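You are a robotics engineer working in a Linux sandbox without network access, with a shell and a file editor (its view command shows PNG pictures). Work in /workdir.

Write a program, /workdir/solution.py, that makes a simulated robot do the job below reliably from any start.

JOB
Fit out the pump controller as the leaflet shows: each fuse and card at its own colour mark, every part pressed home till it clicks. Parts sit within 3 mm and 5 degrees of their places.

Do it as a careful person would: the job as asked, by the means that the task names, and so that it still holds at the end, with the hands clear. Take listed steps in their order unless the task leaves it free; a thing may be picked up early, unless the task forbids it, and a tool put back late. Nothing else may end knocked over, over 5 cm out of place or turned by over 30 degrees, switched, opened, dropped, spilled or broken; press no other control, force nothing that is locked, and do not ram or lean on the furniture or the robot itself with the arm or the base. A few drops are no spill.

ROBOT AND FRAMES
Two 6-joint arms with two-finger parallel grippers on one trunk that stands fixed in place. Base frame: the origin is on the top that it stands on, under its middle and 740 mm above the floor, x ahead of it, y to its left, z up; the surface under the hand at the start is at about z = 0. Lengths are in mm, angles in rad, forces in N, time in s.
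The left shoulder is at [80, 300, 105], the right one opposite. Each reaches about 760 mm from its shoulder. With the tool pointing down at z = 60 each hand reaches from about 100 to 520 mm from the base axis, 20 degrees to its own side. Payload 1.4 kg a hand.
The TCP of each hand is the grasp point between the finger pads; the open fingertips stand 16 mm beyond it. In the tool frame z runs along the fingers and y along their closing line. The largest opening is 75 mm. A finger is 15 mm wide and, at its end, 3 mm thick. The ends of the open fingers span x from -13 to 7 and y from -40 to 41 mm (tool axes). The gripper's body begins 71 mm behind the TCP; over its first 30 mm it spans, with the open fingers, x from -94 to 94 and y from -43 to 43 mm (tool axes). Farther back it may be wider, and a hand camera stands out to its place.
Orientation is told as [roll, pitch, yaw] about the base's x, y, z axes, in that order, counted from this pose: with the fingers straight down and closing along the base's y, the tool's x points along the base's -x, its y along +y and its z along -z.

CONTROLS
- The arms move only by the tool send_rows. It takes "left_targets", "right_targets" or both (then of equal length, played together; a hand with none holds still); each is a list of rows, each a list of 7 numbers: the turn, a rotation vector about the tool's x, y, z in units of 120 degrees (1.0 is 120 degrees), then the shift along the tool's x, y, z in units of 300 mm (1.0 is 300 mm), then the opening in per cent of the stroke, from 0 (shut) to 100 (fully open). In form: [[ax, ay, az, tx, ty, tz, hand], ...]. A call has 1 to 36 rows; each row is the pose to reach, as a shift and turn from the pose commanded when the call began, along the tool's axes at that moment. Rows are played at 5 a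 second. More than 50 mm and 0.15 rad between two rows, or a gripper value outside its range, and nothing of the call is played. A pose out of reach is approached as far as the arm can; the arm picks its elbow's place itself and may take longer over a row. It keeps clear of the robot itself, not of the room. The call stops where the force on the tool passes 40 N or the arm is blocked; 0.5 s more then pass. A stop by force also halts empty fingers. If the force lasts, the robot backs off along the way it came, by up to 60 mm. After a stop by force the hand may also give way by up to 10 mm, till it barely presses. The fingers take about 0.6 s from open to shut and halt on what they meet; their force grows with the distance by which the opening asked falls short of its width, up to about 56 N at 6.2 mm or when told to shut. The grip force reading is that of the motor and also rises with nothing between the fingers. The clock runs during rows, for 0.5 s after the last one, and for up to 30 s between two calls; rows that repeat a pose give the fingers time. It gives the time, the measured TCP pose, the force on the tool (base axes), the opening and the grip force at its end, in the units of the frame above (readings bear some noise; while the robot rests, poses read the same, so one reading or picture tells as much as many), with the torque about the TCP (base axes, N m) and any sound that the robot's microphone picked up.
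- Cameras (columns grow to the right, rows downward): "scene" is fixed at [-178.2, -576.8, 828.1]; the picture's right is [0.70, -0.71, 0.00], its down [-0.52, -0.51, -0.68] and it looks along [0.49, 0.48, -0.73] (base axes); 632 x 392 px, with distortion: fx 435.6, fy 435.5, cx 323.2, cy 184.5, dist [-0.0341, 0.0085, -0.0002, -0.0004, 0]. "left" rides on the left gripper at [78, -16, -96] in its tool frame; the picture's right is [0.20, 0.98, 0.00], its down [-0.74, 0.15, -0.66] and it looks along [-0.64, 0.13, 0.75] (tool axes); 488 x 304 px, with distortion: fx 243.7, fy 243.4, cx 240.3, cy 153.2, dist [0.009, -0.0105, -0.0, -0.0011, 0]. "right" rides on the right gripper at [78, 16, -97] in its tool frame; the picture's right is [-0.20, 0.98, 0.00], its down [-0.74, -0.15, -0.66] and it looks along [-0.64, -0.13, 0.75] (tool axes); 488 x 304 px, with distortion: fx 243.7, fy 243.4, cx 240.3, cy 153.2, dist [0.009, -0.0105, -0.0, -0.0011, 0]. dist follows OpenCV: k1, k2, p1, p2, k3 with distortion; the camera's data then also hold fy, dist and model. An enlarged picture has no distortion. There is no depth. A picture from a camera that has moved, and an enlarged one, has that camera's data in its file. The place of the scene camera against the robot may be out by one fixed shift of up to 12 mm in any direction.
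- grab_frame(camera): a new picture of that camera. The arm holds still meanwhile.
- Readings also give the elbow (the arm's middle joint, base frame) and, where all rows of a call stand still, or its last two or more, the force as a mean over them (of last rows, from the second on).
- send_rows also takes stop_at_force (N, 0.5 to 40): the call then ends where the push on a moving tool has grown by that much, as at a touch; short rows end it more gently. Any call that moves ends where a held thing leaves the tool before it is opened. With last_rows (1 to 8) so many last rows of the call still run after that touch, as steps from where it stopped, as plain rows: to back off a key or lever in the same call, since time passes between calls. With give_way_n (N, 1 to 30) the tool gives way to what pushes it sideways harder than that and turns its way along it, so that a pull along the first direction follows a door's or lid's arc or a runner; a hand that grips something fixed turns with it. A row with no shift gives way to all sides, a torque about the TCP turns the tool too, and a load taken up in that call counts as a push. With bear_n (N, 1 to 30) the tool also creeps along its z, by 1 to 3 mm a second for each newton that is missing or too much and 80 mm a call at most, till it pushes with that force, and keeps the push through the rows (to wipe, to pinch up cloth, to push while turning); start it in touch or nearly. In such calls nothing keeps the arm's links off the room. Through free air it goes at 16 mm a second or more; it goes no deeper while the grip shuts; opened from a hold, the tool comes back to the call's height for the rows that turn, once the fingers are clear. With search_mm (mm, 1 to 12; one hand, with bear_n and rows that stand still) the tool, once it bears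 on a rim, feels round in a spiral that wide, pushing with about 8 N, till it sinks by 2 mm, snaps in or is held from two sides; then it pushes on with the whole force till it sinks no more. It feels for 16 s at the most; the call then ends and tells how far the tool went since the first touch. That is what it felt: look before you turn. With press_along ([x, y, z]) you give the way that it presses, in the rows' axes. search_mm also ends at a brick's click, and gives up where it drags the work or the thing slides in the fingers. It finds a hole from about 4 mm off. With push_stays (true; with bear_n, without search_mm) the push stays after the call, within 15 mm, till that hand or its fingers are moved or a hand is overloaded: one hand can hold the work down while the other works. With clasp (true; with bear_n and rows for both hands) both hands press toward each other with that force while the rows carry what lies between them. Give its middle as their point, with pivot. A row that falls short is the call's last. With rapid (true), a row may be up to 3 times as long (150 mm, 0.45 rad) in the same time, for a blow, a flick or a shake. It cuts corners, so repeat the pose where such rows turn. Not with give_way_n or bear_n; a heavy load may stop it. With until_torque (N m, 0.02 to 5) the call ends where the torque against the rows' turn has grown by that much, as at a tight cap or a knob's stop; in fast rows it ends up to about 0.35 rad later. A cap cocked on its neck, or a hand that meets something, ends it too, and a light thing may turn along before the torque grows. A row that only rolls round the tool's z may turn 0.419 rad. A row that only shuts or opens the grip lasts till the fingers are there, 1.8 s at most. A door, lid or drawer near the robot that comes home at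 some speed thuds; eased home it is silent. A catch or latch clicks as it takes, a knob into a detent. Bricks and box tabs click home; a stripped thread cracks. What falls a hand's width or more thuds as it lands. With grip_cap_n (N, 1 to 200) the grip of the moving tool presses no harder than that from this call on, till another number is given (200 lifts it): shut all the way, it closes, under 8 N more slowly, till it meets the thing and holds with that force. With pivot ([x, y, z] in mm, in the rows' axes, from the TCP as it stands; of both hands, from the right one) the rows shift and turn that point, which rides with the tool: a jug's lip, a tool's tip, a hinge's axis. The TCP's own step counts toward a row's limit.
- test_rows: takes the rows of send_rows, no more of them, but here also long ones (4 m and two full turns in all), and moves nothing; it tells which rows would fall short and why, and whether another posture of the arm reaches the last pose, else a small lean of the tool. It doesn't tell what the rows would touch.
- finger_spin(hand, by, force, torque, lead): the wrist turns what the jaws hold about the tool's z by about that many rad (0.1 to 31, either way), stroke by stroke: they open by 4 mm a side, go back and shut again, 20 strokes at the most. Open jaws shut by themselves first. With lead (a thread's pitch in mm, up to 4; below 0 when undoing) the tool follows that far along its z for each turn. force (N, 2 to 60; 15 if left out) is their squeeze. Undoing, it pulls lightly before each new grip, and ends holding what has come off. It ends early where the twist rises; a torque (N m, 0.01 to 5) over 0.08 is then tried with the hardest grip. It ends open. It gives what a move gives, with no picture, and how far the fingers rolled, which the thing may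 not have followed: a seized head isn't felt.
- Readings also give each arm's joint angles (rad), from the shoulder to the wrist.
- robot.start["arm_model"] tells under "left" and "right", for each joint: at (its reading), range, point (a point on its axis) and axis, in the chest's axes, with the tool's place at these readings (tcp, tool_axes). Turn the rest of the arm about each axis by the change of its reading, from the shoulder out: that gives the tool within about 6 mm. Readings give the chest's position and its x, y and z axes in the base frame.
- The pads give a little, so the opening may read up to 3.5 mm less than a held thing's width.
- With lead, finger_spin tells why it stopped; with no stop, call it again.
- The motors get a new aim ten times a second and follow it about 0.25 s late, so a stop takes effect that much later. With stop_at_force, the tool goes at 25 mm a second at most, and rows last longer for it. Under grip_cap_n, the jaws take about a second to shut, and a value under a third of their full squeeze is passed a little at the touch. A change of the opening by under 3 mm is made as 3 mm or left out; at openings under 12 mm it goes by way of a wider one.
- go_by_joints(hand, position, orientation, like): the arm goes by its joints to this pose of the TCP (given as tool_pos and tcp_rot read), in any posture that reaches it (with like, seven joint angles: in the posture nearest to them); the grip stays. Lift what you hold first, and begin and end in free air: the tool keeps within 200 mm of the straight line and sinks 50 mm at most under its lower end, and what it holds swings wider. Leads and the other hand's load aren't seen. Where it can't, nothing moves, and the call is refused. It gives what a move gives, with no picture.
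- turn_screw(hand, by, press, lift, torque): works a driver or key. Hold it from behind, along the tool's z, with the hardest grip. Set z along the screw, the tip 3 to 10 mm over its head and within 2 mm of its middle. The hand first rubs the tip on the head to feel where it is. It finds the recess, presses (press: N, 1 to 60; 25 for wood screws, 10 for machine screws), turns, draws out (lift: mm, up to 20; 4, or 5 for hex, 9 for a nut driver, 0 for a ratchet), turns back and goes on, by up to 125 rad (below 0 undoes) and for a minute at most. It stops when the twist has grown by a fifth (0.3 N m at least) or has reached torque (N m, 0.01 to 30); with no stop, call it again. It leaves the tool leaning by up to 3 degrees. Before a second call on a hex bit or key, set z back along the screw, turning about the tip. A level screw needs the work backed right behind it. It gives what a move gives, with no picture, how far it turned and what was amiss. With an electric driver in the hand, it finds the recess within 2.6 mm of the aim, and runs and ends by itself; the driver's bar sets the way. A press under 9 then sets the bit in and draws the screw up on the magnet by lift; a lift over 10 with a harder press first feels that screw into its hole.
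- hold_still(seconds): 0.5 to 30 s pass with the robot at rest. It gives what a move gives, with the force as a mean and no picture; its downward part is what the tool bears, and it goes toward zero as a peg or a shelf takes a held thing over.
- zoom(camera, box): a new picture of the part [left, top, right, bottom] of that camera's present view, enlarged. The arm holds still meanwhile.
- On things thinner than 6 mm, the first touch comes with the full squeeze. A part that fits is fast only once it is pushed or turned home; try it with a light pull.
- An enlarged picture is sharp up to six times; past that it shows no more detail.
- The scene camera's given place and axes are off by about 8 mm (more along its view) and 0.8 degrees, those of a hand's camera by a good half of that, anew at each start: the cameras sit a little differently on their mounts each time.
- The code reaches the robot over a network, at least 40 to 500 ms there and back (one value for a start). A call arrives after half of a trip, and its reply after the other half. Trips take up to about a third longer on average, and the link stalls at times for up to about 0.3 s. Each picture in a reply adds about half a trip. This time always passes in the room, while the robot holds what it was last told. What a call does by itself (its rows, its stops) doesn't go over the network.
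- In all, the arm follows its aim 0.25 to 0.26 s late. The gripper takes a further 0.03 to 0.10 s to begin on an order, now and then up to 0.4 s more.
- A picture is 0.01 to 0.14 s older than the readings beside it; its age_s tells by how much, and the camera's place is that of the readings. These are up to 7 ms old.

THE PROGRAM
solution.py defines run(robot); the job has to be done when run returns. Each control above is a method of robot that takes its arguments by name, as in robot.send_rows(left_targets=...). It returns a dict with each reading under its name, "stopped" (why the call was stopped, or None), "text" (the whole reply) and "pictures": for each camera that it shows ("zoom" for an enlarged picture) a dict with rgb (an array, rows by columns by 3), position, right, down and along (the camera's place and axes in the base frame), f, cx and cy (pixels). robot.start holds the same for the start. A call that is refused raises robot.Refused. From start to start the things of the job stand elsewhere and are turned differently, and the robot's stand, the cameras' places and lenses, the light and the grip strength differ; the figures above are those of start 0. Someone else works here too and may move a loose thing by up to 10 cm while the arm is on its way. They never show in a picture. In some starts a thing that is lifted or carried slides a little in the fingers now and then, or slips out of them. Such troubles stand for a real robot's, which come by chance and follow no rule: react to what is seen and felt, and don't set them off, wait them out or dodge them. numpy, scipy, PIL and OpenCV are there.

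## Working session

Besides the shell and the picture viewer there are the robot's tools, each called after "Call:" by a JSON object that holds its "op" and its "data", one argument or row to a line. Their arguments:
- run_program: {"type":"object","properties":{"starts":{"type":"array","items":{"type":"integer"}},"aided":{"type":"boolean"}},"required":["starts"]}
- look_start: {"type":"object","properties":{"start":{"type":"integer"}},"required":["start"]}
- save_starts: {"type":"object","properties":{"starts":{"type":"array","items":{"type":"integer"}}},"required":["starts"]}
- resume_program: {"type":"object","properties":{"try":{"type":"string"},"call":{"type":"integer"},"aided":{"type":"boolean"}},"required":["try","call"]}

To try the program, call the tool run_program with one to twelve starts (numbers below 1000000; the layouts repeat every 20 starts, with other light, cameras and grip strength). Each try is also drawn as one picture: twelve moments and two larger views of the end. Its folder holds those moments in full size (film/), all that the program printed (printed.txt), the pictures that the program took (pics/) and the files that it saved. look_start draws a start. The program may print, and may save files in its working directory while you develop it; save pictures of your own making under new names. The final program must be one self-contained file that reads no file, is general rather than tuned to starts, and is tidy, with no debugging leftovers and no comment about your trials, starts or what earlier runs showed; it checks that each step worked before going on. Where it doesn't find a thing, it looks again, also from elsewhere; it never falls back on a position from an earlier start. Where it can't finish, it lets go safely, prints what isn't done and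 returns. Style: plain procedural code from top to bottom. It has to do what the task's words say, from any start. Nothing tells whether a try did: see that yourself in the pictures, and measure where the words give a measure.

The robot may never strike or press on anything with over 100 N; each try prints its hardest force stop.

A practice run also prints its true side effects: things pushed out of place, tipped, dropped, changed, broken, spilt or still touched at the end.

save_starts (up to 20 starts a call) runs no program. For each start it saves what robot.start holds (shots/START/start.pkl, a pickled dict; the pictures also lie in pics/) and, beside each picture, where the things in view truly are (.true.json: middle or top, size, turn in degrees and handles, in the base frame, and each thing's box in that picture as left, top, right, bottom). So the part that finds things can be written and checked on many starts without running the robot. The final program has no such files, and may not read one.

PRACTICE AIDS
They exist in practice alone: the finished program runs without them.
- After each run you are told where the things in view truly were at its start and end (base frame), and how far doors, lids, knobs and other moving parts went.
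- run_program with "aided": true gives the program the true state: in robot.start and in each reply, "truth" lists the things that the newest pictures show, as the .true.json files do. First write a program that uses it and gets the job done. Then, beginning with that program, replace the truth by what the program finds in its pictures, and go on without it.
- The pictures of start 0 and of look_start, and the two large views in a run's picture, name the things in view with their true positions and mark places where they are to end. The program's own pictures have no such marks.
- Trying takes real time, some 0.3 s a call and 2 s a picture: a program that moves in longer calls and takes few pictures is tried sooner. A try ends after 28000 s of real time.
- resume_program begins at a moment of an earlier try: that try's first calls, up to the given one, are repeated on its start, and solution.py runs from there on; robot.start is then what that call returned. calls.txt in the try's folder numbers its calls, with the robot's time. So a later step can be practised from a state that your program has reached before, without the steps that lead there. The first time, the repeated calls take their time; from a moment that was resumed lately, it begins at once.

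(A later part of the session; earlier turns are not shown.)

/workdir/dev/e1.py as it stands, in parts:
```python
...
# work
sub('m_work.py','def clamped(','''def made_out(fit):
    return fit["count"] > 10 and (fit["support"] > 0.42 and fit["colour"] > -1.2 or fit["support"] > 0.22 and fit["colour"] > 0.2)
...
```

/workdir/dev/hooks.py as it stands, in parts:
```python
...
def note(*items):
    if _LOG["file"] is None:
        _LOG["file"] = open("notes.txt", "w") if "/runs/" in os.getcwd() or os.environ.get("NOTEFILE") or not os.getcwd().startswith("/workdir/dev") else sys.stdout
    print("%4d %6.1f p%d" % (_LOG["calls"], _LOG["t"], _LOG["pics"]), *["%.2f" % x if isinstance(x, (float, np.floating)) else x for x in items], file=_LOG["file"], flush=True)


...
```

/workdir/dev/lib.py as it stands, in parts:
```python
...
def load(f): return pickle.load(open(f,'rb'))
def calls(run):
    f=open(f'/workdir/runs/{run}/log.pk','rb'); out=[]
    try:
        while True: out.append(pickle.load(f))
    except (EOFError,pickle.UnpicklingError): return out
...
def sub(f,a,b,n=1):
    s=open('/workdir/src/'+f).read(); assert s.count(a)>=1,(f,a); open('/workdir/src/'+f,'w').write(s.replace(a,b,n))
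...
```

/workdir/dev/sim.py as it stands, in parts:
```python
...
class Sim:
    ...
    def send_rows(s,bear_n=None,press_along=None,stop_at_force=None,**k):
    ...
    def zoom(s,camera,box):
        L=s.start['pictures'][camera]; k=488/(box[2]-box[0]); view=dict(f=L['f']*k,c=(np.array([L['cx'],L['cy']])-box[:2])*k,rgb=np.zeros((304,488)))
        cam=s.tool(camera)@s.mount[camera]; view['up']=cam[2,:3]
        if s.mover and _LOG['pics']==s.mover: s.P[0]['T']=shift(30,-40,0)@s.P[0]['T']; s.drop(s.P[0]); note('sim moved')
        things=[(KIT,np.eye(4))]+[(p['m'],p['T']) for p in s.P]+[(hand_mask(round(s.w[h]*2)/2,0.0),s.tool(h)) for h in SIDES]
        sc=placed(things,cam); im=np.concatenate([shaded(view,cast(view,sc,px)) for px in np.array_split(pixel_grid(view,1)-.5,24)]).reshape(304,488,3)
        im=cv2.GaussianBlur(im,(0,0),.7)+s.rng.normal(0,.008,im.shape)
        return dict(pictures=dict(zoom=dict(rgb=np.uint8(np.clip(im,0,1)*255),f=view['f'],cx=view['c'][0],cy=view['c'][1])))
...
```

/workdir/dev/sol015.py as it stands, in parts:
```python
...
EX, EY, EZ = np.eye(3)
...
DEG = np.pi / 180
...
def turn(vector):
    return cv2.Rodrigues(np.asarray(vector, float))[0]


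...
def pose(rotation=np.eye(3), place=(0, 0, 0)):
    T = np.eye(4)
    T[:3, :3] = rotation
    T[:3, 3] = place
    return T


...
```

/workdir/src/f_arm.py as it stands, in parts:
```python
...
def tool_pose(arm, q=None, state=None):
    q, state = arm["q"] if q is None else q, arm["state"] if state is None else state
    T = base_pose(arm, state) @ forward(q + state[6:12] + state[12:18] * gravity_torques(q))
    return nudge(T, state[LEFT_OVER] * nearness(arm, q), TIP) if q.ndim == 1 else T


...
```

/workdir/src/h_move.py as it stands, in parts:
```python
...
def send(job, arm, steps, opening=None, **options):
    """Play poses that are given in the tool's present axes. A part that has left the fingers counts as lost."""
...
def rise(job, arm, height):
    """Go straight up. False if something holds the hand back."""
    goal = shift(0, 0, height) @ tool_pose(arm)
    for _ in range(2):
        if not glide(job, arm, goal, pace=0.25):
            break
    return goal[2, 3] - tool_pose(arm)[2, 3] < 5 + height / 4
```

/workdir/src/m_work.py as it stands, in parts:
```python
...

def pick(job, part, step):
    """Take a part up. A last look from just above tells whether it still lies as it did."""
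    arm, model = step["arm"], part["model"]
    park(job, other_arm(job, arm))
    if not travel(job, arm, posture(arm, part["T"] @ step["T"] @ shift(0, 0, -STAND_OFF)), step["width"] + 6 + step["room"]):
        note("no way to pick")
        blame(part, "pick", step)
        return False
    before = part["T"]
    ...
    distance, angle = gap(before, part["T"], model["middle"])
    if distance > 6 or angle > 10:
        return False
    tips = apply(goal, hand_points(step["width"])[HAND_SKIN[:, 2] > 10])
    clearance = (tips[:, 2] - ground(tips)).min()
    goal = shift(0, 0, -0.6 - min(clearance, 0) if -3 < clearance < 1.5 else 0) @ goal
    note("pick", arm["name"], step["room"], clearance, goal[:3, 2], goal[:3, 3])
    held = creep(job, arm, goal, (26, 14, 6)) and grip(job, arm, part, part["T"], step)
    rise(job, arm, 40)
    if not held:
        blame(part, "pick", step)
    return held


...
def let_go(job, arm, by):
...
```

View /workdir/v/s.png

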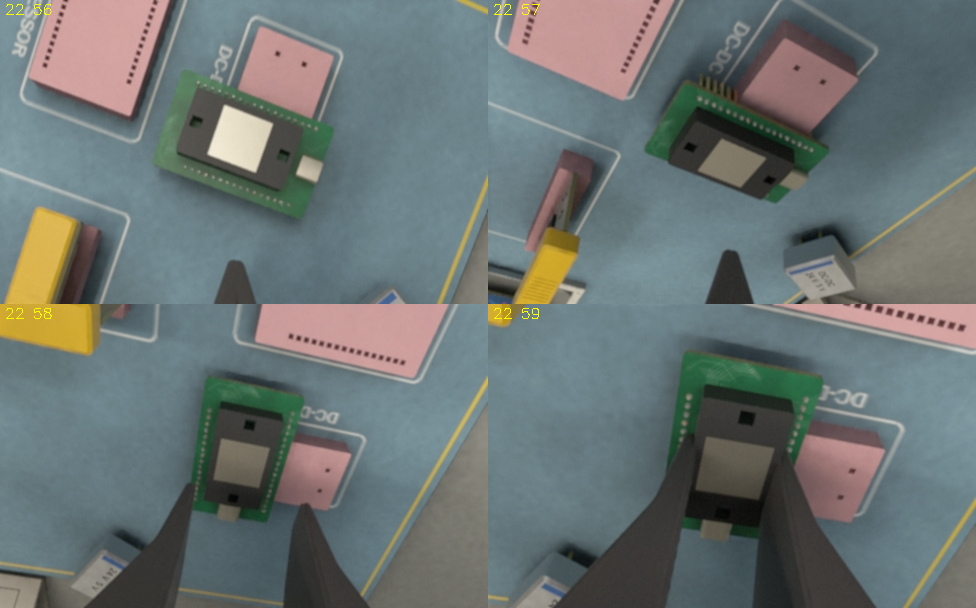

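```bash
cd /workdir/dev; cat f.py; python - <<'E'
from lib import *
c=calls('015_start22')
E
python - <<'E'
import pickle
f=open('/workdir/runs/015_start22/log.pk','rb'); s=pickle.load(f); L=[]
try:
    while 1: L.append(pickle.load(f))
except EOFError: pass
import numpy as np
np.set_printoptions(precision=2,suppress=True,linewidth=200)
for i in range(143,151):
    n,k,r=L[i]
    print(i+1,n,r.get('time_s'),r.get('left_tool_pos'),r.get('left_tcp_rot'),r.get('left_contact_force'),r.get('left_torque'),r.get('left_width'),r.get('stopped'))
    if n=='send_rows': print(np.array(k['left_targets'])[[0,-1]]*[120,120,120,300,300,300,1], len(k['left_targets']))
print(L[147][2]['text'])
E
tail -20 /workdir/runs/015_start22/printed.txt | cut -c1-400
```

```text
from lib import *
c=calls(sys.argv[1])[1:]; a,b=float(sys.argv[2]),float(sys.argv[3])
for n,k,r in c:
    if n=='send_rows' and a<=r['time_s']<=b:
        h='left' if 'left_targets' in k else 'right'
        print(r['time_s'],h,len(k[h+'_targets']),r[h+'_tool_pos'],r[h+'_contact_force'],r[h+'_torque'],r[h+'_width'],r.get('heard',''))
144 send_rows 287.0 [441.9, 449.1, 46.4] [0.045, -0.044, 0.004] [0.5, 0.5, 0.3] [-0.01, 0.04, 0.01] 33.0 None
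[[ 0.11  0.07  0.09  0.   -0.4   3.55 44.  ]
 [ 0.29  0.17  0.23 -0.01 -1.05  9.24 44.  ]] 3
145 send_rows 288.3 [442.0, 448.8, 41.0] [0.036, -0.042, 0.0] [0.3, 1.0, 0.5] [0.05, 0.02, 0.0] 33.0 None
[[ 0.13  0.11  0.07  0.4   0.08  2.78 44.  ]
 [ 0.34  0.29  0.18  1.03  0.21  7.24 44.  ]] 3
146 send_rows 289.6 [440.2, 449.2, 38.0] [0.036, -0.039, -0.002] [0.6, -0.6, -0.1] [0.0, 0.0, 0.03] 33.0 None
[[-0.07  0.07 -0.02  0.34  0.3   0.71 44.  ]
 [-0.19  0.19 -0.06  0.89  0.76  1.85 44.  ]] 3
147 send_rows 290.9 [440.1, 450.7, 38.0] [0.043, -0.035, -0.002] [2.6, 0.9, 2.6] [-0.02, 0.04, -0.02] 20.8 None
[[0. 0. 0. 0. 0. 0. 0.]
 [0. 0. 0. 0. 0. 0. 0.]] 2
148 send_rows 292.8 [440.0, 449.7, 41.4] [0.014, 0.007, -0.004] [-5.7, -1.4, -14.1] [0.03, 0.02, 0.0] 20.8 None
[[  0.    -0.     0.    -0.17   0.2   -4.64   0.  ]
 [  0.01  -0.01   0.    -1.35   1.67 -39.92   0.  ]] 6
149 zoom None None None None None None None
150 send_rows 297.1 [311.4, 274.4, 148.8] [-0.059, -0.061, 1.227] [1.0, 0.0, 2.1] [0.05, -0.04, -0.03] 0.0 stopped in row 12 (left hand): the held thing left the tool; the commanded pose is now the measured one
[[  -0.      0.01   -0.      6.72   -1.22  -20.81    0.  ]
 [   2.63   -0.81  -90.27  158.62 -200.95  -36.55    0.  ]] 16
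151 send_rows 298.8 [281.5, 249.4, 77.4] [-0.033, 0.003, 1.573] [0.8, 0.6, 1.5] [-0.01, 0.01, 0.01] 0.0 None
[[ -0.26   0.58  -3.49   7.05   3.09   8.56   0.  ]
 [ -2.12   2.93 -19.88  38.69  24.31  69.02   0.  ]] 5
time_s: 292.8
left_tool_pos: [440.0, 449.7, 41.4]
left_tcp_rot: [0.014, 0.007, -0.004]
left_contact_force: [-5.7, -1.4, -14.1]
left_torque: [0.03, 0.02, 0.0]
left_width: 20.8
left_gripper_force: 59.8
left_joint angles: [-0.333, 0.742, 0.0, 1.143, 1.258, 1.585, -0.337]
left_elbow: [247.0, 365.0, 300.1]
right_tool_pos: [182.7, 110.8, 138.2]
right_tcp_rot: [0.375, -0.566, -0.328]
right_contact_force: [-0.2, -0.4, 0.3]
right_torque: [-0.01, 0.0, 0.0]
right_width: 0.0
right_gripper_force: 45.4
right_joint angles: [1.41, 0.291, 0.0, 1.503, 1.007, 2.157, 1.525]
right_elbow: [74.9, -205.9, 358.0]
left joints allow a turn about the tool's z of: [1.745, -2.443]
chest position: [0.0, -0.1, 105.1]
chest axes: [[1.0, 0.0, -0.0002], [0.0, 1.0, -0.0002], [0.0002, 0.0002, 1.0]]
lose_look
    return photograph(job, arm, place, np.linalg.norm(model["size"]) * 1.2 + 25, [part] + rivals)
  File "solution.py", line 1350, in photograph
    view = picture_of(job, arm, middle, size)
  File "solution.py", line 1340, in picture_of
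    return view_of(job["robot"].zoom(camera=arm["name"], box=np.r_[middle - size / 2, middle + size / 2].tolist())["pictures"]["zoom"])
                   ~~~~~~~~~~~~~~~~~^^^^^^^^^^^^^^^^^^^^^^^^^^^^^^^^^^^^^^^^^^^^^^^^^^^^^^^^^^^^^^^^^^^^^^^^^^^^^^
  File "solution.py", line 2418, in call
    raise TimeoutError("dev limit")
TimeoutError: dev limit
```

```bash
cd /workdir; cp solution.py /tmp/keep.py; cat > solution.py <<'E'
import numpy as np, cv2
def show(tag, r):
    print(tag, r['time_s'], r['left_tool_pos'], r['left_tcp_rot'], r['left_contact_force'], r['left_torque'], r['left_width'], r['stopped'], r.get('heard',''))
def run(robot):
    def rows(R, **k):
        return robot.send_rows(left_targets=[[a/120,b/120,c/120,x/300,y/300,z/300,0] for a,b,c,x,y,z in R], **k)
    for i in range(9):
        r = rows([(0,0,0,0,0,-5),(0,0,0,0,0,-10)]+[(0,0,0,0,0,-10)]*4)
        show(i, r)
        if i in (0,3,6,8):
            p = robot.zoom(camera='scene', box=[120,150,420,340])['pictures']['zoom']['rgb']
            cv2.imwrite('s%d.png'%i, p[...,::-1])
            p = robot.grab_frame(camera='left')['pictures']['left']['rgb']
            cv2.imwrite('l%d.png'%i, p[...,::-1])
        if r['stopped'] or r['left_tool_pos'][2]>75: break
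E
```

```text
(no output)
```

Call:
{"op": "resume_program", "data": {
  "try": "015_start22",
  "call": 147,
  "aided": true
}}

```text
start 22: the program ran to its end; ended at 310 s after 17 calls; force stops 0; side effects: ctl cpu is still touched; picture: runs/016_start22/film.png
truly, at the start (base frame, mm): converter module middle [515.0, 401.0, 18.0], turned -30.0 degrees; wireless module middle [220.0, 515.0, 16.0], turned 75.0 degrees; processor module middle [442.0, 448.0, 20.0], turned 180.0 degrees; finned cooler middle [113.0, 458.0, 11.0], turned 87.0 degrees; red blade fuse middle [303.0, -150.0, 11.0], turned 180.0 degrees; yellow blade fuse middle [355.0, -64.0, 11.0], turned 29.0 degrees; blue blade fuse middle [344.0, -200.0, 11.0], turned 30.0 degrees; green blade fuse middle [352.0, -106.0, 11.0], turned -45.0 degrees; terminal plug middle [172.0, -60.0, 7.0], turned 73.0 degrees; terminal plug middle [377.0, -262.0, 7.0], turned -45.0 degrees; terminal plug middle [182.0, -194.0, 7.0], turned -40.0 degrees; terminal plug middle [239.0, -83.0, 15.0], turned -89.0 degrees; cube relay middle [491.0, 137.0, 21.0], turned -153.0 degrees; cube relay middle [444.0, -75.0, 21.0], turned 145.0 degrees; cube relay middle [442.0, -145.0, 21.0], turned 136.0 degrees; cube relay middle [489.0, -131.0, 21.0], turned 103.0 degrees
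truly, at the end (base frame, mm): converter module middle [519.0, 399.0, 18.0], turned -31.0 degrees; wireless module middle [225.0, 515.0, 16.0], turned 74.0 degrees; processor module middle [440.0, 446.0, 105.0], turned 179.0 degrees; finned cooler middle [113.0, 458.0, 11.0], turned 87.0 degrees; red blade fuse middle [304.0, -151.0, 11.0], turned 180.0 degrees; yellow blade fuse middle [356.0, -65.0, 11.0], turned 29.0 degrees; blue blade fuse middle [344.0, -201.0, 11.0], turned 30.0 degrees; green blade fuse middle [353.0, -107.0, 11.0], turned -46.0 degrees; terminal plug middle [172.0, -60.0, 7.0], turned 73.0 degrees; terminal plug middle [377.0, -262.0, 7.0], turned -45.0 degrees; terminal plug middle [280.0, 136.0, 35.0], turned -90.0 degrees; cube relay middle [493.0, 135.0, 21.0], turned -153.0 degrees; cube relay middle [445.0, -77.0, 21.0], turned 145.0 degrees; cube relay middle [443.0, -146.0, 21.0], turned 136.0 degrees; cube relay middle [489.0, -133.0, 21.0], turned 104.0 degrees; red output card middle [334.0, 371.0, 32.0], turned -90.0 degrees
0 292.8 [439.3, 450.3, 38.8] [0.04, -0.028, -0.002] [-3.3, -0.4, -3.0] [-0.02, -0.02, 0.03] 20.8 None 
1 295.3 [439.4, 449.4, 39.9] [0.033, -0.017, -0.002] [-2.0, -1.2, -5.9] [0.01, -0.06, -0.02] 20.8 None 
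2 297.2 [439.1, 449.6, 40.9] [0.028, -0.012, -0.002] [-4.5, -1.7, -9.5] [0.0, -0.03, 0.01] 20.8 None 
3 299.1 [439.7, 449.4, 42.2] [0.021, 0.001, -0.004] [-3.6, 0.2, -13.4] [-0.03, 0.0, -0.02] 20.8 None 
4 301.6 [440.0, 449.5, 43.5] [0.016, 0.014, -0.003] [-3.9, -1.0, -15.0] [-0.02, -0.03, -0.01] 20.8 None 
5 303.5 [440.5, 449.5, 44.7] [0.012, 0.026, -0.003] [-3.6, -1.0, -17.8] [-0.04, 0.03, -0.03] 20.8 None 
6 305.4 [441.4, 449.9, 46.3] [-0.002, 0.038, -0.005] [-2.5, 0.3, -19.6] [-0.08, 0.02, -0.04] 20.8 None 
7 307.8 [445.4, 448.6, 52.9] [-0.005, 0.029, -0.009] [-1.9, 0.4, -23.6] [-0.15, 0.16, -0.1] 20.8 None 
8 309.7 [443.5, 449.1, 107.2] [0.023, -0.026, -0.01] [1.5, -0.2, -1.4] [-0.07, -0.13, -0.02] 20.8 None
```

```bash
cd /workdir; cat > solution.py <<'E'
import numpy as np, cv2
def show(tag, r):
    print(tag, r['time_s'], r['left_tool_pos'], r['left_tcp_rot'], r['left_contact_force'], r['left_torque'], r['left_width'], r['stopped'], r.get('heard',''))
def run(robot):
    def rows(R, **k):
        return robot.send_rows(left_targets=[[a/120,b/120,c/120,x/300,y/300,z/300,0] for a,b,c,x,y,z in R], **k)
    r = rows([(0,0,0,0,0,-10*i) for i in (1,2,3,4,4)])
    for i in range(9):
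        r = rows([(a,0,0,0,0,-6) for a in (4,8,8,0,-8,-8,0,8,8,0,-8,-8,0)])
        show(i, r)
        if r['stopped'] or r['left_tool_pos'][2]>65: break
E
```

```text
(no output)
```

Call:
{"op": "resume_program", "data": {
  "try": "015_start22",
  "call": 147,
  "aided": true
}}

```text
start 22: the program ran to its end; ended at 306 s after 5 calls; force stops 0; side effects: ctl cpu is still touched; picture: runs/017_start22/film.png
truly, at the start (base frame, mm): converter module middle [515.0, 401.0, 18.0], turned -30.0 degrees; wireless module middle [220.0, 515.0, 16.0], turned 75.0 degrees; processor module middle [442.0, 448.0, 20.0], turned 180.0 degrees; finned cooler middle [113.0, 458.0, 11.0], turned 87.0 degrees; red blade fuse middle [303.0, -150.0, 11.0], turned 180.0 degrees; yellow blade fuse middle [355.0, -64.0, 11.0], turned 29.0 degrees; blue blade fuse middle [344.0, -200.0, 11.0], turned 30.0 degrees; green blade fuse middle [352.0, -106.0, 11.0], turned -45.0 degrees; terminal plug middle [172.0, -60.0, 7.0], turned 73.0 degrees; terminal plug middle [377.0, -262.0, 7.0], turned -45.0 degrees; terminal plug middle [182.0, -194.0, 7.0], turned -40.0 degrees; terminal plug middle [239.0, -83.0, 15.0], turned -89.0 degrees; cube relay middle [491.0, 137.0, 21.0], turned -153.0 degrees; cube relay middle [444.0, -75.0, 21.0], turned 145.0 degrees; cube relay middle [442.0, -145.0, 21.0], turned 136.0 degrees; cube relay middle [489.0, -131.0, 21.0], turned 103.0 degrees
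truly, at the end (base frame, mm): converter module middle [515.0, 401.0, 18.0], turned -30.0 degrees; wireless module middle [220.0, 515.0, 16.0], turned 75.0 degrees; processor module middle [440.0, 444.0, 82.0], turned 180.0 degrees; finned cooler middle [113.0, 458.0, 11.0], turned 87.0 degrees; red blade fuse middle [303.0, -150.0, 11.0], turned 180.0 degrees; yellow blade fuse middle [355.0, -64.0, 11.0], turned 29.0 degrees; blue blade fuse middle [344.0, -200.0, 11.0], turned 30.0 degrees; green blade fuse middle [352.0, -106.0, 11.0], turned -45.0 degrees; terminal plug middle [172.0, -60.0, 7.0], turned 73.0 degrees; terminal plug middle [377.0, -262.0, 7.0], turned -45.0 degrees; terminal plug middle [278.0, 136.0, 35.0], turned -90.0 degrees; cube relay middle [491.0, 137.0, 21.0], turned -152.0 degrees; cube relay middle [444.0, -75.0, 21.0], turned 149.0 degrees; cube relay middle [442.0, -145.0, 21.0], turned 141.0 degrees; cube relay middle [489.0, -131.0, 21.0], turned 120.0 degrees; red output card middle [331.0, 372.0, 32.0], turned -90.0 degrees
0 295.8 [440.1, 449.5, 43.9] [0.012, 0.009, -0.003] [-8.2, -2.9, -14.5] [0.03, 0.0, 0.01] 20.8 None 
1 299.1 [440.4, 449.7, 45.9] [0.01, 0.016, -0.003] [-8.4, -1.6, -16.7] [-0.06, 0.03, 0.01] 20.8 None 
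2 302.4 [441.0, 449.6, 47.9] [0.009, 0.023, -0.005] [-10.8, -2.6, -19.9] [-0.06, 0.15, -0.02] 20.8 None 
3 305.7 [438.4, 447.4, 101.9] [0.046, -0.04, -0.002] [2.2, 0.8, 1.4] [0.01, 0.0, 0.04] 20.8 None
```

```bash
cd /workdir; cp /tmp/keep.py solution.py; for r in runs/015_*; do tail -1 $r/notes.txt; done; free -m; cat dev/ed.py; cat dev/sim.py | head -60
```

```text
 257  560.8 p94 cpu 67.57 wall 895.65 MB 341.66
 316  562.6 p141 cpu 88.37 wall 1124.66 MB 342.45
 207  419.9 p79 cpu 60.28 wall 750.83 MB 340.82
 341  562.7 p137 cpu 74.69 wall 927.62 MB 350.11
 303  561.7 p106 cpu 76.34 wall 953.37 MB 342.45
 299  560.9 p101 cpu 66.32 wall 1088.98 MB 356.76
 271  466.3 p93 cpu 66.96 wall 918.61 MB 361.89
 317  564.1 p138 cpu 94.24 wall 893.56 MB 361.16
               total        used        free      shared  buff/cache   available
Mem:            3984         349        3651          13         214        3635
Swap:              0           0           0
def sub(f,a,b,n=1):
    s=open('/workdir/src/'+f).read(); assert s.count(a)>=1,(f,a); open('/workdir/src/'+f,'w').write(s.replace(a,b,n))
def swap(f,name,new):
    import re
    s=open('/workdir/src/'+f).read(); m=re.search(r'(?ms)^def '+name+r'\(.*?(?=^\S|\Z)',s); assert m,name
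    open('/workdir/src/'+f,'w').write(s[:m.start()]+new.strip('\n')+('\n\n\n' if m.end()<len(s) and new.strip() else '\n' if new.strip() else '')+s[m.end():])
from lib import *
class Sim:
    class Refused(Exception): pass
    def __init__(s,n,slip=0.0,mover=0):
        s.start=load(f'../shots/{n}/start.pkl'); s.T={h:read_pose(s.start,h) for h in SIDES}; s.t=0; s.w={h:75 for h in SIDES}
        s.mount={h:inverse(s.T[h])@camera_pose(s.start['pictures'][h]) for h in SIDES}
        s.kit=shift(330,{2:150,4:-250,8:-50,12:-50}[n],0); s.rng=np.random.default_rng(0); s.slip=slip; s.mover=mover
        s.P=[dict(m=MODELS[k],name=k,T=T,held={},home=False) for k,T in zip(ORDER,load(f'lay{n}.pk')) if T is not None]
        for p in s.P: s.drop(p,True)
        s.C=dict(s.T); s.last={}
    def drop(s,p,flat=True):
        for k,top,_ in HOLDERS:
            if k==p['m']['kind'] and max(np.divide(gap(p['T'],shift(top)),(3,8)))<1: p['T']=shift(top); return
        T=p['T']; a=np.abs(T[2,:3]).argmax(); c=apply(T,p['m']['middle'])
        for _ in range(4): T=about(c,np.cross(T[:3,a]*np.sign(T[2,a]),EZ))@T
        pts=apply(T,p['m']['skin']); p['T']=shift(0,0,-(pts[:,2]-ground(pts)).min())@T
    def tool(s,h): return inverse(s.kit)@s.T[h]
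    def send_rows(s,bear_n=None,press_along=None,stop_at_force=None,**k):
        r=dict(stopped=None)
        for h in SIDES:
            if h+'_targets' in k:
                R=np.array(k[h+'_targets']); P=[np.eye(4)]+[pose(turn(r_[:3]*120*DEG),r_[3:6]*300) for r_ in R]
                if len(R)>36 or any(gap(a,b)[0]>50 or gap(a,b)[1]*DEG>.15 for a,b in zip(P,P[1:])): raise s.Refused('rows')
                s.t+=.2*len(R)+.8; mine=[p for p in s.P if h in p['held']]
                if bear_n:
                    for p in mine:
                        L=-p['m']['lo'][:,2].min(); seat=min((a@t for a in seats(p['name']) for t in p['m']['twins']),key=lambda a:sum(gap(a,p['T'])))
                        e=departure(seat,p['T'],-L*EZ); ok=np.linalg.norm(e[3:5])<1 and np.linalg.norm(e[:3])<.1
                        s.T[h]=s.C[h]=shift(0,0,-e[5]+(0 if ok else L))@s.T[h]; note('sim push',e[3:],e[:3]/DEG)
                        if ok: r['heard']='snap'; p['home']=True; p['T']=seat
                elif not stop_at_force:
                    s.C[h]=s.C[h]@P[-1]
                    if np.abs(R[:,:6]).max()>0: s.T[h]=shift(s.rng.normal(0,.4,3))@s.C[h]
                for p in mine:
                    if not p['home']: p['T']=s.tool(h)@p['held'][h]
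                    if len(R)>8 and not bear_n and s.rng.random()<s.slip: p['held']={}; s.w[h]=0; s.drop(p); note('sim slip')
                want=R[-1,6]*.75
                if want>s.w[h]:
                    s.w[h]=want
                    for p in mine:
                        p['held'].pop(h,None)
                        if not p['held'] and not p['home']: s.drop(p)
                elif not mine:
                    old=s.w[h]; s.w[h]=want
                    for p in s.P:
                        loc=inverse(s.tool(h))@p['T']; pts=apply(loc,skin(p['m'],1)); b,f,_=finger_section(pts[:,2])
                        y=pts[(pts[:,2]<16)&(pts[:,2]>-20)&(pts[:,0]>b)&(pts[:,0]<f)&(np.abs(pts[:,1])<old/2+2),1]
                        if len(y) and want==0 and not p['home']:
                            s.w[h]=np.ptp(y)-.8; p['held'][h]=shift(0,-(y.min()+y.max())/2,0)@loc; break
        r['time_s']=s.t
        for h in SIDES: r.update({h+'_tool_pos':s.T[h][:3,3],h+'_tcp_rot':Rotation.from_matrix(s.T[h][:3,:3]@DOWN).as_euler('xyz'),h+'_width':s.w[h]})
        return r
    def zoom(s,camera,box):
        L=s.start['pictures'][camera]; k=488/(box[2]-box[0]); view=dict(f=L['f']*k,c=(np.array([L['cx'],L['cy']])-box[:2])*k,rgb=np.zeros((304,488)))
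        cam=s.tool(camera)@s.mount[camera]; view['up']=cam[2,:3]
        if s.mover and _LOG['pics']==s.mover: s.P[0]['T']=shift(30,-40,0)@s.P[0]['T']; s.drop(s.P[0]); note('sim moved')
        things=[(KIT,np.eye(4))]+[(p['m'],p['T']) for p in s.P]+[(hand_mask(round(s.w[h]*2)/2,0.0),s.tool(h)) for h in SIDES]
        sc=placed(things,cam); im=np.concatenate([shaded(view,cast(view,sc,px)) for px in np.array_split(pixel_grid(view,1)-.5,24)]).reshape(304,488,3)
        im=cv2.GaussianBlur(im,(0,0),.7)+s.rng.normal(0,.008,im.shape)
        return dict(pictures=dict(zoom=dict(rgb=np.uint8(np.clip(im,0,1)*255),f=view['f'],cx=view['c'][0],cy=view['c'][1])))
```

```bash
cd /workdir/dev; python - <<'E'
from ed import *
sub('m_work.py','''def pick(job, part, step):''','''def work_loose(job, arm):
    """Rock a held part that sticks, pulling a little harder each time. False, with the fingers open, if it stays."""
    low, up = tool_pose(arm)[2, 3], tool_pose(arm)[2, :3]
    for _ in range(8):
        send(job, arm, [pose(turn(angle * DEG * EX), 6 * up) for angle in (4, 8, 8, 0, -8, -8, 0, 8, 8, 0, -8, -8, 0)])
        note("rocked", tool_pose(arm)[2, 3] - low)
        if arm["part"] is None or tool_pose(arm)[2, 3] > low + 20:
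            return True
    let_go(job, arm, 12)
    return False


def pick(job, part, step):''')
sub('m_work.py','''    rise(job, arm, 40)
    if not held:
        blame''','''    if not rise(job, arm, 40) and held:
        held = work_loose(job, arm)
    if not held:
        blame''')
E
sed -n 60,100p sim.py; cat lib.py | head -50
```

```text
        return dict(pictures=dict(zoom=dict(rgb=np.uint8(np.clip(im,0,1)*255),f=view['f'],cx=view['c'][0],cy=view['c'][1])))
n=int(sys.argv[1]); sim=Sim(n,float(sys.argv[2]),int(sys.argv[3]))
os.makedirs(f'sim{n}',exist_ok=True); os.chdir(f'sim{n}')
run(sim); print([(p['name'],p['home']) for p in sim.P])
import sys,glob,os
os.environ["OPENBLAS_NUM_THREADS"]="1"
sys.path.insert(0,'/workdir/dev')
from base import sheet
for f in sorted(glob.glob('/workdir/src/*.py')): exec(compile(open(f).read(),f,'exec'))
if 'run' not in dir(): run=None
exec(open('/workdir/dev/hooks.py').read())
def load(f): return pickle.load(open(f,'rb'))
def calls(run):
    f=open(f'/workdir/runs/{run}/log.pk','rb'); out=[]
    try:
        while True: out.append(pickle.load(f))
    except (EOFError,pickle.UnpicklingError): return out
def fat(s,extra=[]):
    v=dict(s); v['image']=cv2.GaussianBlur(s['rgb'].astype(np.float32)/255,(0,0),0.7)*np.float32(s['gain'])
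    v['robot']=[(dict(m,colour=m['colour']*0+HIDDEN,corners=m['lo'][:,None]+CORNERS*(m['hi']-m['lo'])[:,None]),T) for m,T in s['robot']]
    v['riders']=s.get('riders',[]); v['things']=[(KIT,np.eye(4))]+v['robot']+extra; background(v,v['things']); return v
def draw(view,things,S=1,others=[]):
    im=cv2.resize(view['rgb'],None,fx=S,fy=S,interpolation=cv2.INTER_CUBIC); sc=placed(list(things)+list(others),view['camera'])
    for i in range(len(things)):
        for u,v in outline(view,sc,i,2)['pixels']: cv2.circle(im,(int((u+.5)*S),int((v+.5)*S)),0,(255,255,0) if i%2==0 else (255,0,255))
    return im
def myname(n):
    for k in MODELS:
        if all(w in n for w in k.split()): return k
def crop(view,model,T,size=240,overlay=True,pad=1.15):
    loc=inverse(view['camera'])@T; c=apply(loc,model['middle']); u=project(view,c); r=np.linalg.norm(model['size'])/2*view['f']/np.linalg.norm(c)*pad
    k=size/(2*r); M=np.array([[k,0,size/2-k*u[0]],[0,k,size/2-k*u[1]]])
    im=cv2.warpAffine(view['rgb'],M,(size,size),flags=cv2.INTER_CUBIC)
    im=np.uint8(255*np.clip(im/255*1.15,0,1)**0.8)
    if overlay:
        for p in outline(view,[(model,loc)],0,max(2,5/k))['pixels']:
            a=M@np.r_[p,1]; cv2.circle(im,(int(a[0]+.5),int(a[1]+.5)),0,(255,255,0))
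    return im
def sweep_of(run,k=0,known=None):
    S,Ts,arms,stand=load(f'/workdir/runs/{run}/sweep{k}.pk')
    Ts=Ts if known is None else known
    for a in arms.values(): a['part']=None; a.setdefault('misses',0); a.setdefault('stand',stand)
    job=dict(arms=arms,stand=stand,chance=np.random.default_rng(1),parts=[dict(name=name, model=MODELS[name], T=T, place=None, home=False, tries=0, doubts=0, failures=[], leads=[], refuted=[]) for name,T in zip(ORDER,Ts)])
    return job,[fat(dict(s,rgb=cv2.imdecode(s['rgb'],1)),other_parts(job)) for s in S]
def sub(f,a,b,n=1):
    s=open('/workdir/src/'+f).read(); assert s.count(a)>=1,(f,a); open('/workdir/src/'+f,'w').write(s.replace(a,b,n))
def quiet(keep=lambda a:False):
    old=globals()['note']
    globals()['note']=lambda *a: old(*a) if keep(a) else None
def job_of(run):
    lay=load(f'/workdir/runs/{run}/lay2.pk'); S,Ts,arms,stand=load(f'/workdir/runs/{run}/sweep0.pk')
    for a in arms.values(): a['part']=None; a.setdefault('misses',0); a.setdefault('stand',stand)
    job=dict(arms=arms,stand=stand,chance=np.random.default_rng(1),parts=[dict(name=name, model=MODELS[name], T=T, place=None, home=False, tries=0, doubts=0, failures=[], leads=[], refuted=[]) for name,T in zip(ORDER,lay)])
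    for p in job['parts']:
```

```bash
cd /workdir; cat src/k_survey.py src/l_plan.py
```

```text
# ---------------------------------------------------------------- finding where the parts lie

MAP_CELL = 3.0
MAP_POINTS = np.stack(np.meshgrid(*map(np.arange, *BENCH, [MAP_CELL] * 2), [13.0], indexing="ij"), -1)[:, :, 0]
MAP_POINTS[(np.abs(MAP_POINTS[..., :2]) < (85, 145)).all(2), 2] += 16
TELLING = {"wireless": "purple", "converter": "metal", "processor": "card", "cooler": "brass", "plug": "green", "relay": "black",
           **{colour + " fuse": colour for colour in FUSE_COLOURS}, **{colour + " card": "card" for colour in CARD_COLOURS}}
LOOKALIKES = {"converter": "relay", "green fuse": "plug", "processor": "white card"}


def sharpness(view, points):
    """Pixels per mm at points on the bench; 0 where the view does not show them."""
    local = apply(inverse(view["camera"]), points)
    distance = np.linalg.norm(local, axis=-1)
    shown = cv2.remap(view["open"], np.float32(project(view, local) / 2 - 0.25).reshape(len(points), -1, 2), None, cv2.INTER_NEAREST)
    return shown.reshape(distance.shape) * (local[..., 2] > 40) * view["f"] / distance * (view["camera"][2, 3] / distance)


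def colour_maps(views, colours):
    """Maps of the bench: for each colour, how well it fits what the known things do not explain; and where edges are unexplained."""
    total, weight = 0, 0.1
    for view in views:
        worth = np.minimum(sharpness(view, MAP_POINTS), 1.5)[..., None] ** 3
        votes = np.maximum(evidence(view, [list(COLOURS).index(colour) for colour in colours]), 0)
        pixels = project(view, apply(inverse(view["camera"]), MAP_POINTS)) / 2 - 0.25
        total, weight = total + worth * np.dstack([sample(layer, pixels) for layer in (*cv2.split(votes), view["busy"])]), weight + worth
    return dict(zip(colours + ["edges"], np.moveaxis(total / weight, -1, 0)))


def likely_places(job, layer, name, count):
    size = np.sort(MODELS[name]["size"])[1]
    bench = ((MAP_POINTS[..., 0] < 210) | (np.abs(MAP_POINTS[..., 1]) > 250)) & (MAP_POINTS[..., 0] > -295)
    heat = cv2.GaussianBlur(layer * bench, (0, 0), size / 3 / MAP_CELL)
    for arm in job["arms"].values():
        heat[(np.abs(MAP_POINTS - apply(job["stand"], arm["foot"][:3, 3])) < (52, 112, 99)).all(2)] = 0
    places = []
    while len(places) < count and heat.max() > 0.08:
        places.append(MAP_POINTS.reshape(-1, 3)[heat.argmax()])
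        heat[np.linalg.norm(MAP_POINTS - places[-1], axis=2) < size * 0.8 + 4] = 0
    return places


def best_views(views, place, count):
    round_it = place + 7 * np.array(list(itertools.product(range(-2, 3), range(-2, 3), [0])))
    worth = np.array([scales.mean() * np.mean(scales > 0) ** 3 for scales in (sharpness(view, round_it) for view in views)])
    return [views[i] for i in np.argsort(-worth)[:count] if worth[i] > 0.5 * worth.max()]


def explain(view, model, T):
    """Count a part among the known things of a view."""
    local = inverse(view["camera"]) @ T
    flat = project(view, apply(local, model["skin"])) / 2 - 0.25
    if apply(local, model["middle"])[2] > 40:
        mask = np.zeros(view["known"].shape, np.uint8)
        cv2.fillConvexPoly(mask, cv2.convexHull(np.int32(flat + 0.5)), 1)
        tone = view["tone"][mask > 0]
        view["known"][mask > 0] = np.max([view["known"][mask > 0]] + [likelihood(tone, colour) for colour in np.unique(model["colour"])], 0)
        view["busy"][cv2.dilate(mask, np.ones((7, 7))) > 0] = 0
        view["things"] = view["things"] + [(model, T)]


def convincing(fit):
    return fit["colour"] > 0.55 and fit["support"] > 0.28 or fit["colour"] > -0.35 and fit["support"] > 0.46


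def spot_some(job, views, missing, by_edges):
    """Give these parts the best places that the views show; the plainest go first."""
    names = [part["name"] for part in missing]
    maps = colour_maps(views, sorted({TELLING[name] for name in names}))
    guesses = []
    for name in dict.fromkeys(names):
        places = likely_places(job, maps["edges"], name, len(names) + 4) if by_edges else []
        places += likely_places(job, maps[TELLING[name]], name, sum(TELLING[other] == TELLING[name] for other in names) + 3 - by_edges)
        guesses += [dict(name=name, place=place) for place in places]
        guesses += [dict(name=name, place=np.array(top), holder=True) for kind, top, _ in HOLDERS if kind == MODELS[name]["kind"]]
    refuted = [(part["name"], place) for part in missing for place in part["refuted"]]
    guesses = leads = [dict(guess, worth=np.inf, promise=0, stale=True) for guess in guesses
                       if not any(name == guess["name"] and np.linalg.norm((place - guess["place"])[:2]) < 12 for name, place in refuted)]
    while guesses:
        guess = max(guesses, key=lambda each: each["worth"])
        model = MODELS[guess["name"]]
        if guess["stale"]:
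            shown = best_views(views, guess["place"], 2)
            fits = shown and ([refine(shown, model, shift(guess["place"]))] if "holder" in guess else identify(shown, guess["name"], guess["place"], 4))
            fits = [fit for fit in fits if fit["colour"] > 0.3 or convincing(fit)]
            guess.update(fits[0] if fits else dict(worth=0), stale=False)
            guess["promise"] = max(guess["promise"], guess["worth"])
            continue
        if guess["worth"] < 100:
            break
        note("spotted", guess["name"], apply(guess["T"], model["middle"]), guess["T"][2, :3], guess["worth"], guess["colour"], guess["support"])
        next(part for part in missing if part["name"] == guess["name"] and part["T"] is None)["T"] = guess["T"]
        for view in views:
            explain(view, model, guess["T"])
        wanted = [part["name"] for part in missing if part["T"] is None]
        guesses = [each for each in guesses if each is not guess and each["name"] in wanted]
        for each in guesses:
            reach = np.linalg.norm(model["size"]) + np.linalg.norm(MODELS[each["name"]]["size"])
            each["stale"] |= np.linalg.norm(each["place"] - guess["place"]) < reach / 2
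    for part in missing:
        part["leads"] = [guess["place"] for guess in sorted(leads, key=lambda each: -each["promise"])
                         if guess["name"] == part["name"] and (guess["promise"] > 30 or "holder" not in guess)]


def spot_parts(job, views):
    """Find the parts that have no place. The converter is as grey as the bench, so it is sought among what the others leave."""
    for last in (False, True):
        missing = [part for part in job["parts"] if part["T"] is None and (last or part["name"] != "converter")]
        if missing and views:
            spot_some(job, views, missing, last)


def settle(part, T, eye):
    """Take a measured pose as the part's; one that is nearly in a holder or nearly on the kit is taken to be just so."""
    model, points = part["model"], apply(T, part["model"]["skin"])
    held = [shift(top) @ twin for kind, top, _ in HOLDERS for twin in model["twins"] if kind == model["kind"]]
    rests = abs(np.sort(points[:, 2] - ground(points))[2]) < 2.5
    part["T"] = next((each for each in held if max(np.divide(gap(T, each), (1.2, 2))) < 1), lowered(model, T, eye) if rests else T)
    part["place"] = apply(part["T"], model["middle"])


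def study(job, part, place):
    """Look at a place closely, from several sides, till the part's pose is plain. False if the part is not there."""
    model, views, taken = part["model"], [], []
    known = [] if part["T"] is None else [part["T"]]
    rivals = [] if known else [other for other in job["parts"] if other["T"] is not None and not other["home"]
                               and np.linalg.norm(apply(other["T"], other["model"]["middle"]) - place) < 14]
    while len(views) < 4:
        view = close_look(job, part, place, taken, rivals)
        if view is None:
            break
        views.append(view)
        fits = weigh(views, part["name"], place, known)
        note("study", part["name"], apply(fits[0]["T"], model["middle"]), fits[0]["T"][2, :3], np.array([fit["worth"] for fit in fits[:3]]), fits[0]["colour"], fits[0]["support"], fits[0]["newest"]["colour"])
        snap("study", view, model, fits[0]["T"])
        if fits[0]["colour"] < 0.1 and fits[0]["support"] < 0.36 or len(views) > 1 and not convincing(fits[0]):
            break
        known, place = [fit["T"] for fit in fits[:4]], apply(fits[0]["T"], model["middle"])
        if len(views) > 1 and (len(fits) == 1 or fits[0]["worth"] - fits[1]["worth"] > min(150, 0.15 * fits[0]["worth"])):
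            break
    part["T"] = None
    if not views or not convincing(fits[0]):
        part["refuted"].append(place)
        return False
    T = fits[0]["T"]
    if fits[0]["newest"]["colour"] < 0.2 and fits[0]["newest"]["support"] < 0.4:
        return False
    for other in job["parts"]:
        alike = other["model"]["kind"] == model["kind"] and other["name"] != part["name"] and not other["home"]
        if alike or any(other is rival for rival in rivals):
            fit = refine(views, other["model"], T) if alike else identify(views, other["name"], place)[0]
            if fit["worth"] > refine(views, model, T)["worth"] * 1.03:
                note("it is", other["name"])
                part["refuted"].append(place)
                part["leads"] += [] if other["T"] is None else [apply(other["T"], other["model"]["middle"])]
                other["T"] = fit["T"]
                return False
    if part["name"] in LOOKALIKES and identify(views, LOOKALIKES[part["name"]], place)[0]["worth"] > refine(views, model, T)["worth"] * 1.03:
        note("it is a", LOOKALIKES[part["name"]])
        part["refuted"].append(place)
        return False
    for rival in rivals:
        rival.update(T=None, place=None)
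    settle(part, T, views[0]["camera"][:3, 3])
    return True


def find_part(job, part):
    """Make sure of a part's pose: where it was last seen, then round that place, then all over the bench."""
    part["refuted"] = []
    if part["T"] is not None:
        part["place"] = apply(part["T"], part["model"]["middle"])
    for reach in (0, 135, 2000):
        if reach == 2000 or reach and part["place"] is not None:
            note("search", part["name"], reach, part["place"])
            spots = bench_spots()
            spot_parts(job, sweep(job, spots if reach == 2000 else spots[np.linalg.norm((spots - part["place"])[:, :2], axis=1) < reach], 2))
        if part["T"] is not None and study(job, part, apply(part["T"], part["model"]["middle"])):
            return True
        if reach or part["place"] is None:
            leads = [place for place in part["leads"] if all(np.linalg.norm(place - other) > 12 for other in part["refuted"])]
            part["leads"] = []
            if any(study(job, part, place) for place in leads[:3]):
                return True
    return False
# ---------------------------------------------------------------- planning
# A plan is a chain of grasps by alternate arms: the first takes the part up, the last presses it home.

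STAND_OFF, OPEN_BY, LET_GO_BY = 30.0, 9.0, 5.0
ROOM_COST = np.array([2.5, 1.1, 0.5, 0.2, 0.05, 0, np.inf])
FOOT = solid(block("hidden", 0, 0, 80, 204, 0, 10) + block("hidden", 0, 0, 70, 70, 0, 50))


def holder_of(job, part):
    return next((arm for arm in job["arms"].values() if arm["part"] is part), None)


def surroundings(job, part, place):
    feet = [(FOOT, job["stand"] @ arm["foot"]) for arm in job["arms"].values()]
    return relief([(KIT, np.eye(4)), (STAND_MASK, job["stand"])] + feet + other_parts(job, part), place)


def reach_costs(arm, tools, before):
    """How awkward it is for an arm to come to tool poses from others; infinite where it cannot."""
    q = posture(arm, tools)
    room, cost = joint_room(q), np.full(len(q), np.inf)
    room[room > 0.04] = np.minimum(room[room > 0.04], joint_room(posture(arm, before[room > 0.04])) + 0.03)
    ok = room > 0.04
    free, own = room_gap(arm, q[ok]) - 8, own_gap(arm, q[ok]) - 8
    cost[ok] = np.where((free > 0) & (own > 0), 0.04 / room[ok] + np.exp(-np.abs(free) / 8) + 4 * np.exp(-np.abs(own) / 14), np.inf)
    return cost


def grudge(part, hand, table, task):
    """The cost of grasps like those that have failed at a task before."""
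    return sum(1.5 * (name == hand and failed_at == task) * (np.einsum("nij,ij->n", table["T"][:, :3, :3], T[:3, :3]) > 2.75)
               for failed_at, name, T in part["failures"])


def with_room(heights, table, tools, costs, open_by):
    """Add to the arms' costs what the lack of room round the hand is worth."""
    ok = np.isfinite(np.min(list(costs.values()), 0))
    room = np.full(len(ok), -1)
    room[ok] = elbow_room(heights, tools[ok], table["width"][ok], table["width"][ok] + open_by)
    return {name: cost + ROOM_COST[room] for name, cost in costs.items()}, room


def pick_stages(job, part, table):
    """For each arm: the grasps with which it can take up a lying part, with their costs."""
    table = some(table, table["T"][:, :3, 2] @ part["T"][2, :3] < -0.62)
    tools = part["T"] @ table["T"]
    own = (np.arccos(np.clip(-tools[:, 2, 2], -1, 1)) / (40 * DEG)) ** 2 + 2.5 * (1 - table["firm"])
    costs = {name: own + reach_costs(arm, tools, tools @ shift(0, 0, -STAND_OFF)) + grudge(part, name, table, "pick")
             for name, arm in job["arms"].items()}
    costs, room = with_room(surroundings(job, part, apply(part["T"], part["model"]["middle"])), table, tools, costs, 6)
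    return {name: some(dict(table, cost=cost, room=room), np.isfinite(cost)) for name, cost in costs.items()}


def seat_stages(job, part, seat, heights, table, margin):
    """For each arm: the grasps with which it can press a part home, with their costs and the seats that go with them."""
    table = some(table, table["T"][:, 2, 2] < -0.75)
    aside = np.linalg.norm(np.cross(table["contact"] * (1, 1, 0), table["T"][:, :3, 1]), axis=1)
    own = (np.arccos(np.clip(-table["T"][:, 2, 2], -1, 1)) / (24 * DEG)) ** 2 + 3.5 * (1 - table["firm"]) + (aside / 5) ** 2
    own[table["firm"] < 0.25] = np.inf
    found, twins = [], seat @ np.array(part["model"]["twins"])
    for twin in twins:
        tools = twin @ table["T"]
        costs = {name: own + reach_costs(arm, tools, shift(0, 0, 25) @ tools) + grudge(part, name, table, "seat")
                 for name, arm in job["arms"].items()}
        found.append(with_room(heights, table, shift(0, 0, -margin) @ tools, costs, LET_GO_BY)[0])
    costs = {name: np.array([each[name] for each in found]) for name in SIDES}
    return {name: some(dict(table, cost=cost.min(0), seat=twins[cost.argmin(0)]), np.isfinite(cost.min(0))) for name, cost in costs.items()}


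def meeting_costs(first, second, middle, barred):
    """For each pair of grasps: how awkward it is for two hands to hold a part with them at once."""
    relative = np.float32(inverse(second["T"])[None] @ first["T"][:, None])
    ok = (relative[..., 2, 2] < 0.6) & (relative[..., 2, 2] > -0.9)
    for R in barred:
        ok &= np.einsum("abij,ij->ab", relative[..., :3, :3], R) < 2.85
    i, j = np.nonzero(ok)
    clear = np.full(len(i), 9.0)
    for near, far in ((0, 8), (8, 16), (16, 35), (35, 999)):
        chosen = (HAND_DISTANCE >= near) & (HAND_DISTANCE < far)
        for swapped in (False, True):
            widths = (first["width"][i, None], second["width"][j, None])[::-1 if swapped else 1]
            sweep = (widths[0] + OPEN_BY * (HAND_SKIN[chosen, 1] != 0))[..., None].astype(np.float32)
            points = apply(inverse(relative[i, j]) if swapped else relative[i, j], HAND_SKIN[chosen] + HAND_SPREAD[chosen] * sweep / 2)
            gaps = (hand_gap if far > 35 else finger_gap)(points, widths[1], widths[1] + OPEN_BY)
            clear = np.minimum(clear, (gaps - 0.06 * HAND_DISTANCE[chosen]).min(1))
            i, j, clear = i[clear > 0.8], j[clear > 0.8], clear[clear > 0.8]
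    bodies = np.linalg.norm(apply(relative[i, j], HAND_BALLS[1:8])[:, :, None] - HAND_BALLS[1:8], axis=-1) - BALL_RADII[12:19, None] - BALL_RADII[12:19]
    clear = np.minimum(clear, (bodies.min((1, 2)) - 18) / 2)
    i, j, clear = i[clear > 0.8], j[clear > 0.8], clear[clear > 0.8]
    eyes = second["T"][j, :3] @ (78, 0, -96 - STAND_OFF, 1)
    sight = apply(inverse(first["T"][i]), middle + unit(eyes - middle)[:, None] * np.array([[12], [25], [50], [85]]))
    hidden = hand_gap(sight, first["width"][i, None], first["width"][i, None]).min(1) < 2
    costs = np.full(ok.shape, np.inf)
    costs[i, j] = 1 + 3 * np.exp((0.8 - clear) / 1.3) + 0.8 * hidden + np.minimum(relative[i, j, 2, 2], 0) ** 2
    return costs


def meeting_place(job, holds, middle):
    """A pose of the part in the air at which two arms can hold it with their grasps, or None."""
    chance, best = job["chance"], None
    for count in (9000, 400):
        P = np.tile(np.eye(4), (count, 1, 1))
        if best is None:
            P[:, :3, :3] = Rotation.from_quat(chance.normal(size=(count, 4))).as_matrix()
            P[:, :3, 3] = apply(job["stand"], chance.uniform((160, -110, 95), (300, 110, 220), (count, 3)))
        else:
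            P[1:, :3, :3] = Rotation.from_rotvec(chance.normal(0, 0.15, (count - 1, 3))).as_matrix()
            P[1:, :3, 3] = chance.normal(0, 18, (count - 1, 3))
            P = best @ P
        cost = P[:, 2, 3] / 90 + np.maximum(P[:, 0, 3] + 130, 0) / 80 + np.maximum(-170 - P[:, 0, 3], 0) / 20
        for arm, grasp in holds:
            tools = P @ shift(-middle) @ grasp["T"]
            cost = cost + 2 * reach_costs(arm, tools, tools @ shift(0, 0, -STAND_OFF - 25))
            low = (tools[:, 2, :3] @ hand_points(grasp["width"] + OPEN_BY).T).min(1) + tools[:, 2, 3]
            keep = np.isfinite(cost) & (np.minimum(low, P[:, 2, 3] - 15) > TRAVEL_HEIGHT + 4)
            P, cost = P[keep], cost[keep]
        apart = arms_gap(*(item for arm, grasp in holds for item in (arm, posture(arm, P @ shift(-middle) @ grasp["T"]))))
        if not (apart > 8).any():
            return None
        best = P[np.where(apart > 8, cost + np.exp(-np.abs(apart - 8) / 8), np.inf).argmin()]
    return best @ shift(-middle)


def cheapest_chain(stages, picks, middle, barred):
    """The cheapest way through some of the grasps of each stage."""
    total, links = stages[0][1]["cost"][picks[0]], []
    for k in range(1, len(stages)):
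        live = np.flatnonzero(np.isfinite(total))
        if len(live) == 0:
            return np.inf, None
        costs = meeting_costs(some(stages[k - 1][1], picks[k - 1][live]), some(stages[k][1], picks[k]), middle, barred[stages[k][0]])
        costs += total[live, None]
        links.append(live[costs.argmin(0)])
        total = costs.min(0) + stages[k][1]["cost"][picks[k]]
    chain = [total.argmin()]
    for link in links[::-1]:
        chain.insert(0, link[chain[0]])
    return total.min(), [pick[i] for pick, i in zip(picks, chain)]


def find_chain(job, stages, middle, limit):
    """A cheap chain through the stages whose handovers the arms can reach, as its cost and steps; None if over the limit."""
    def drawn(table, count):
        return np.argsort(table["cost"] - 0.8 * job["chance"].gumbel(size=len(table["cost"])))[:count]

    barred = {name: [] for name in SIDES}
    for _ in range(5):
        picks = [drawn(table, 70 if k in (0, len(stages) - 1) else 700 // len(stages)) for k, (_, table) in enumerate(stages)]
        cost, chain = cheapest_chain(stages, picks, middle, barred)
        if not np.isfinite(cost):
            continue
        for k in list(range(len(stages)))[::-1] * 2:
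            picks = [np.r_[i, drawn(table, 1200 if n == k else 2)] for n, (i, (_, table)) in enumerate(zip(chain, stages))]
            cost, chain = cheapest_chain(stages, picks, middle, barred)
        if cost > limit:
            return None
        steps = [dict(some(table, i), arm=job["arms"][name]) for (name, table), i in zip(stages, chain)]
        for giver, taker in zip(steps, steps[1:]):
            taker["meeting"] = meeting_place(job, [(giver["arm"], giver), (taker["arm"], taker)], middle)
            if taker["meeting"] is None:
                barred[taker["arm"]["name"]].append((inverse(taker["T"]) @ giver["T"])[:3, :3])
                break
        else:
            return cost, steps
    return None


def make_plan(job, part, seat):
    """The cheapest chain of grasps from where a part lies or is held to its seat, or None."""
    model, holder = part["model"], holder_of(job, part)
    table, heights = grasps(model["kind"]), surroundings(job, part, seat[:3, 3])
    ends = seat_stages(job, part, seat, heights, table, 1.2)
    between = dict(table, cost=2.5 * (1 - table["firm"]))
    starts = {holder["name"]: dict(held_grasp(holder), cost=np.zeros(1))} if holder else pick_stages(job, part, table)
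    best = np.inf, None
    for name, start in starts.items():
        direct = seat_stages(job, part, seat, heights, dict(start, first=start["cost"]), 0 if holder else 1.2)[name]
        if len(direct["cost"]) and (direct["cost"] + direct["first"]).min() < best[0]:
            i = (direct["cost"] + direct["first"]).argmin()
            best = direct["cost"][i] + direct["first"][i], [dict(some(direct, i), arm=job["arms"][name])]
    for handovers, (name, start) in itertools.product((1, 2, 3), starts.items()):
        names = [name, other_arm(job, job["arms"][name])["name"]] * 2
        takers = zip(names[1:], [between] * (handovers - 1) + [ends[names[handovers]]])
        stages = [(name, start)] + [(taker, dict(each, cost=each["cost"] + grudge(part, taker, each, "take"))) for taker, each in takers]
        if all(len(table["cost"]) for _, table in stages) and sum(table["cost"].min() for _, table in stages) + 1.6 * handovers < best[0]:
            best = find_chain(job, stages, model["middle"], best[0]) or best
    note("plan", part["name"], best[0], *[(step["arm"]["name"], "xyz"[np.abs(step["T"][:3, 1]).argmax()], round(float(step["firm"]), 2), round(float(step["cost"]), 1)) for step in best[1] or []])
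    return best[1]


def any_pick(job, part):
    """The easiest way to take a part up, wherever it may lead; None if there is none."""
    steps = [dict(some(table, table["cost"].argmin()), arm=job["arms"][name])
             for name, table in pick_stages(job, part, grasps(part["model"]["kind"])).items() if len(table["cost"])]
    return min(steps, key=lambda step: step["cost"], default=None)
```

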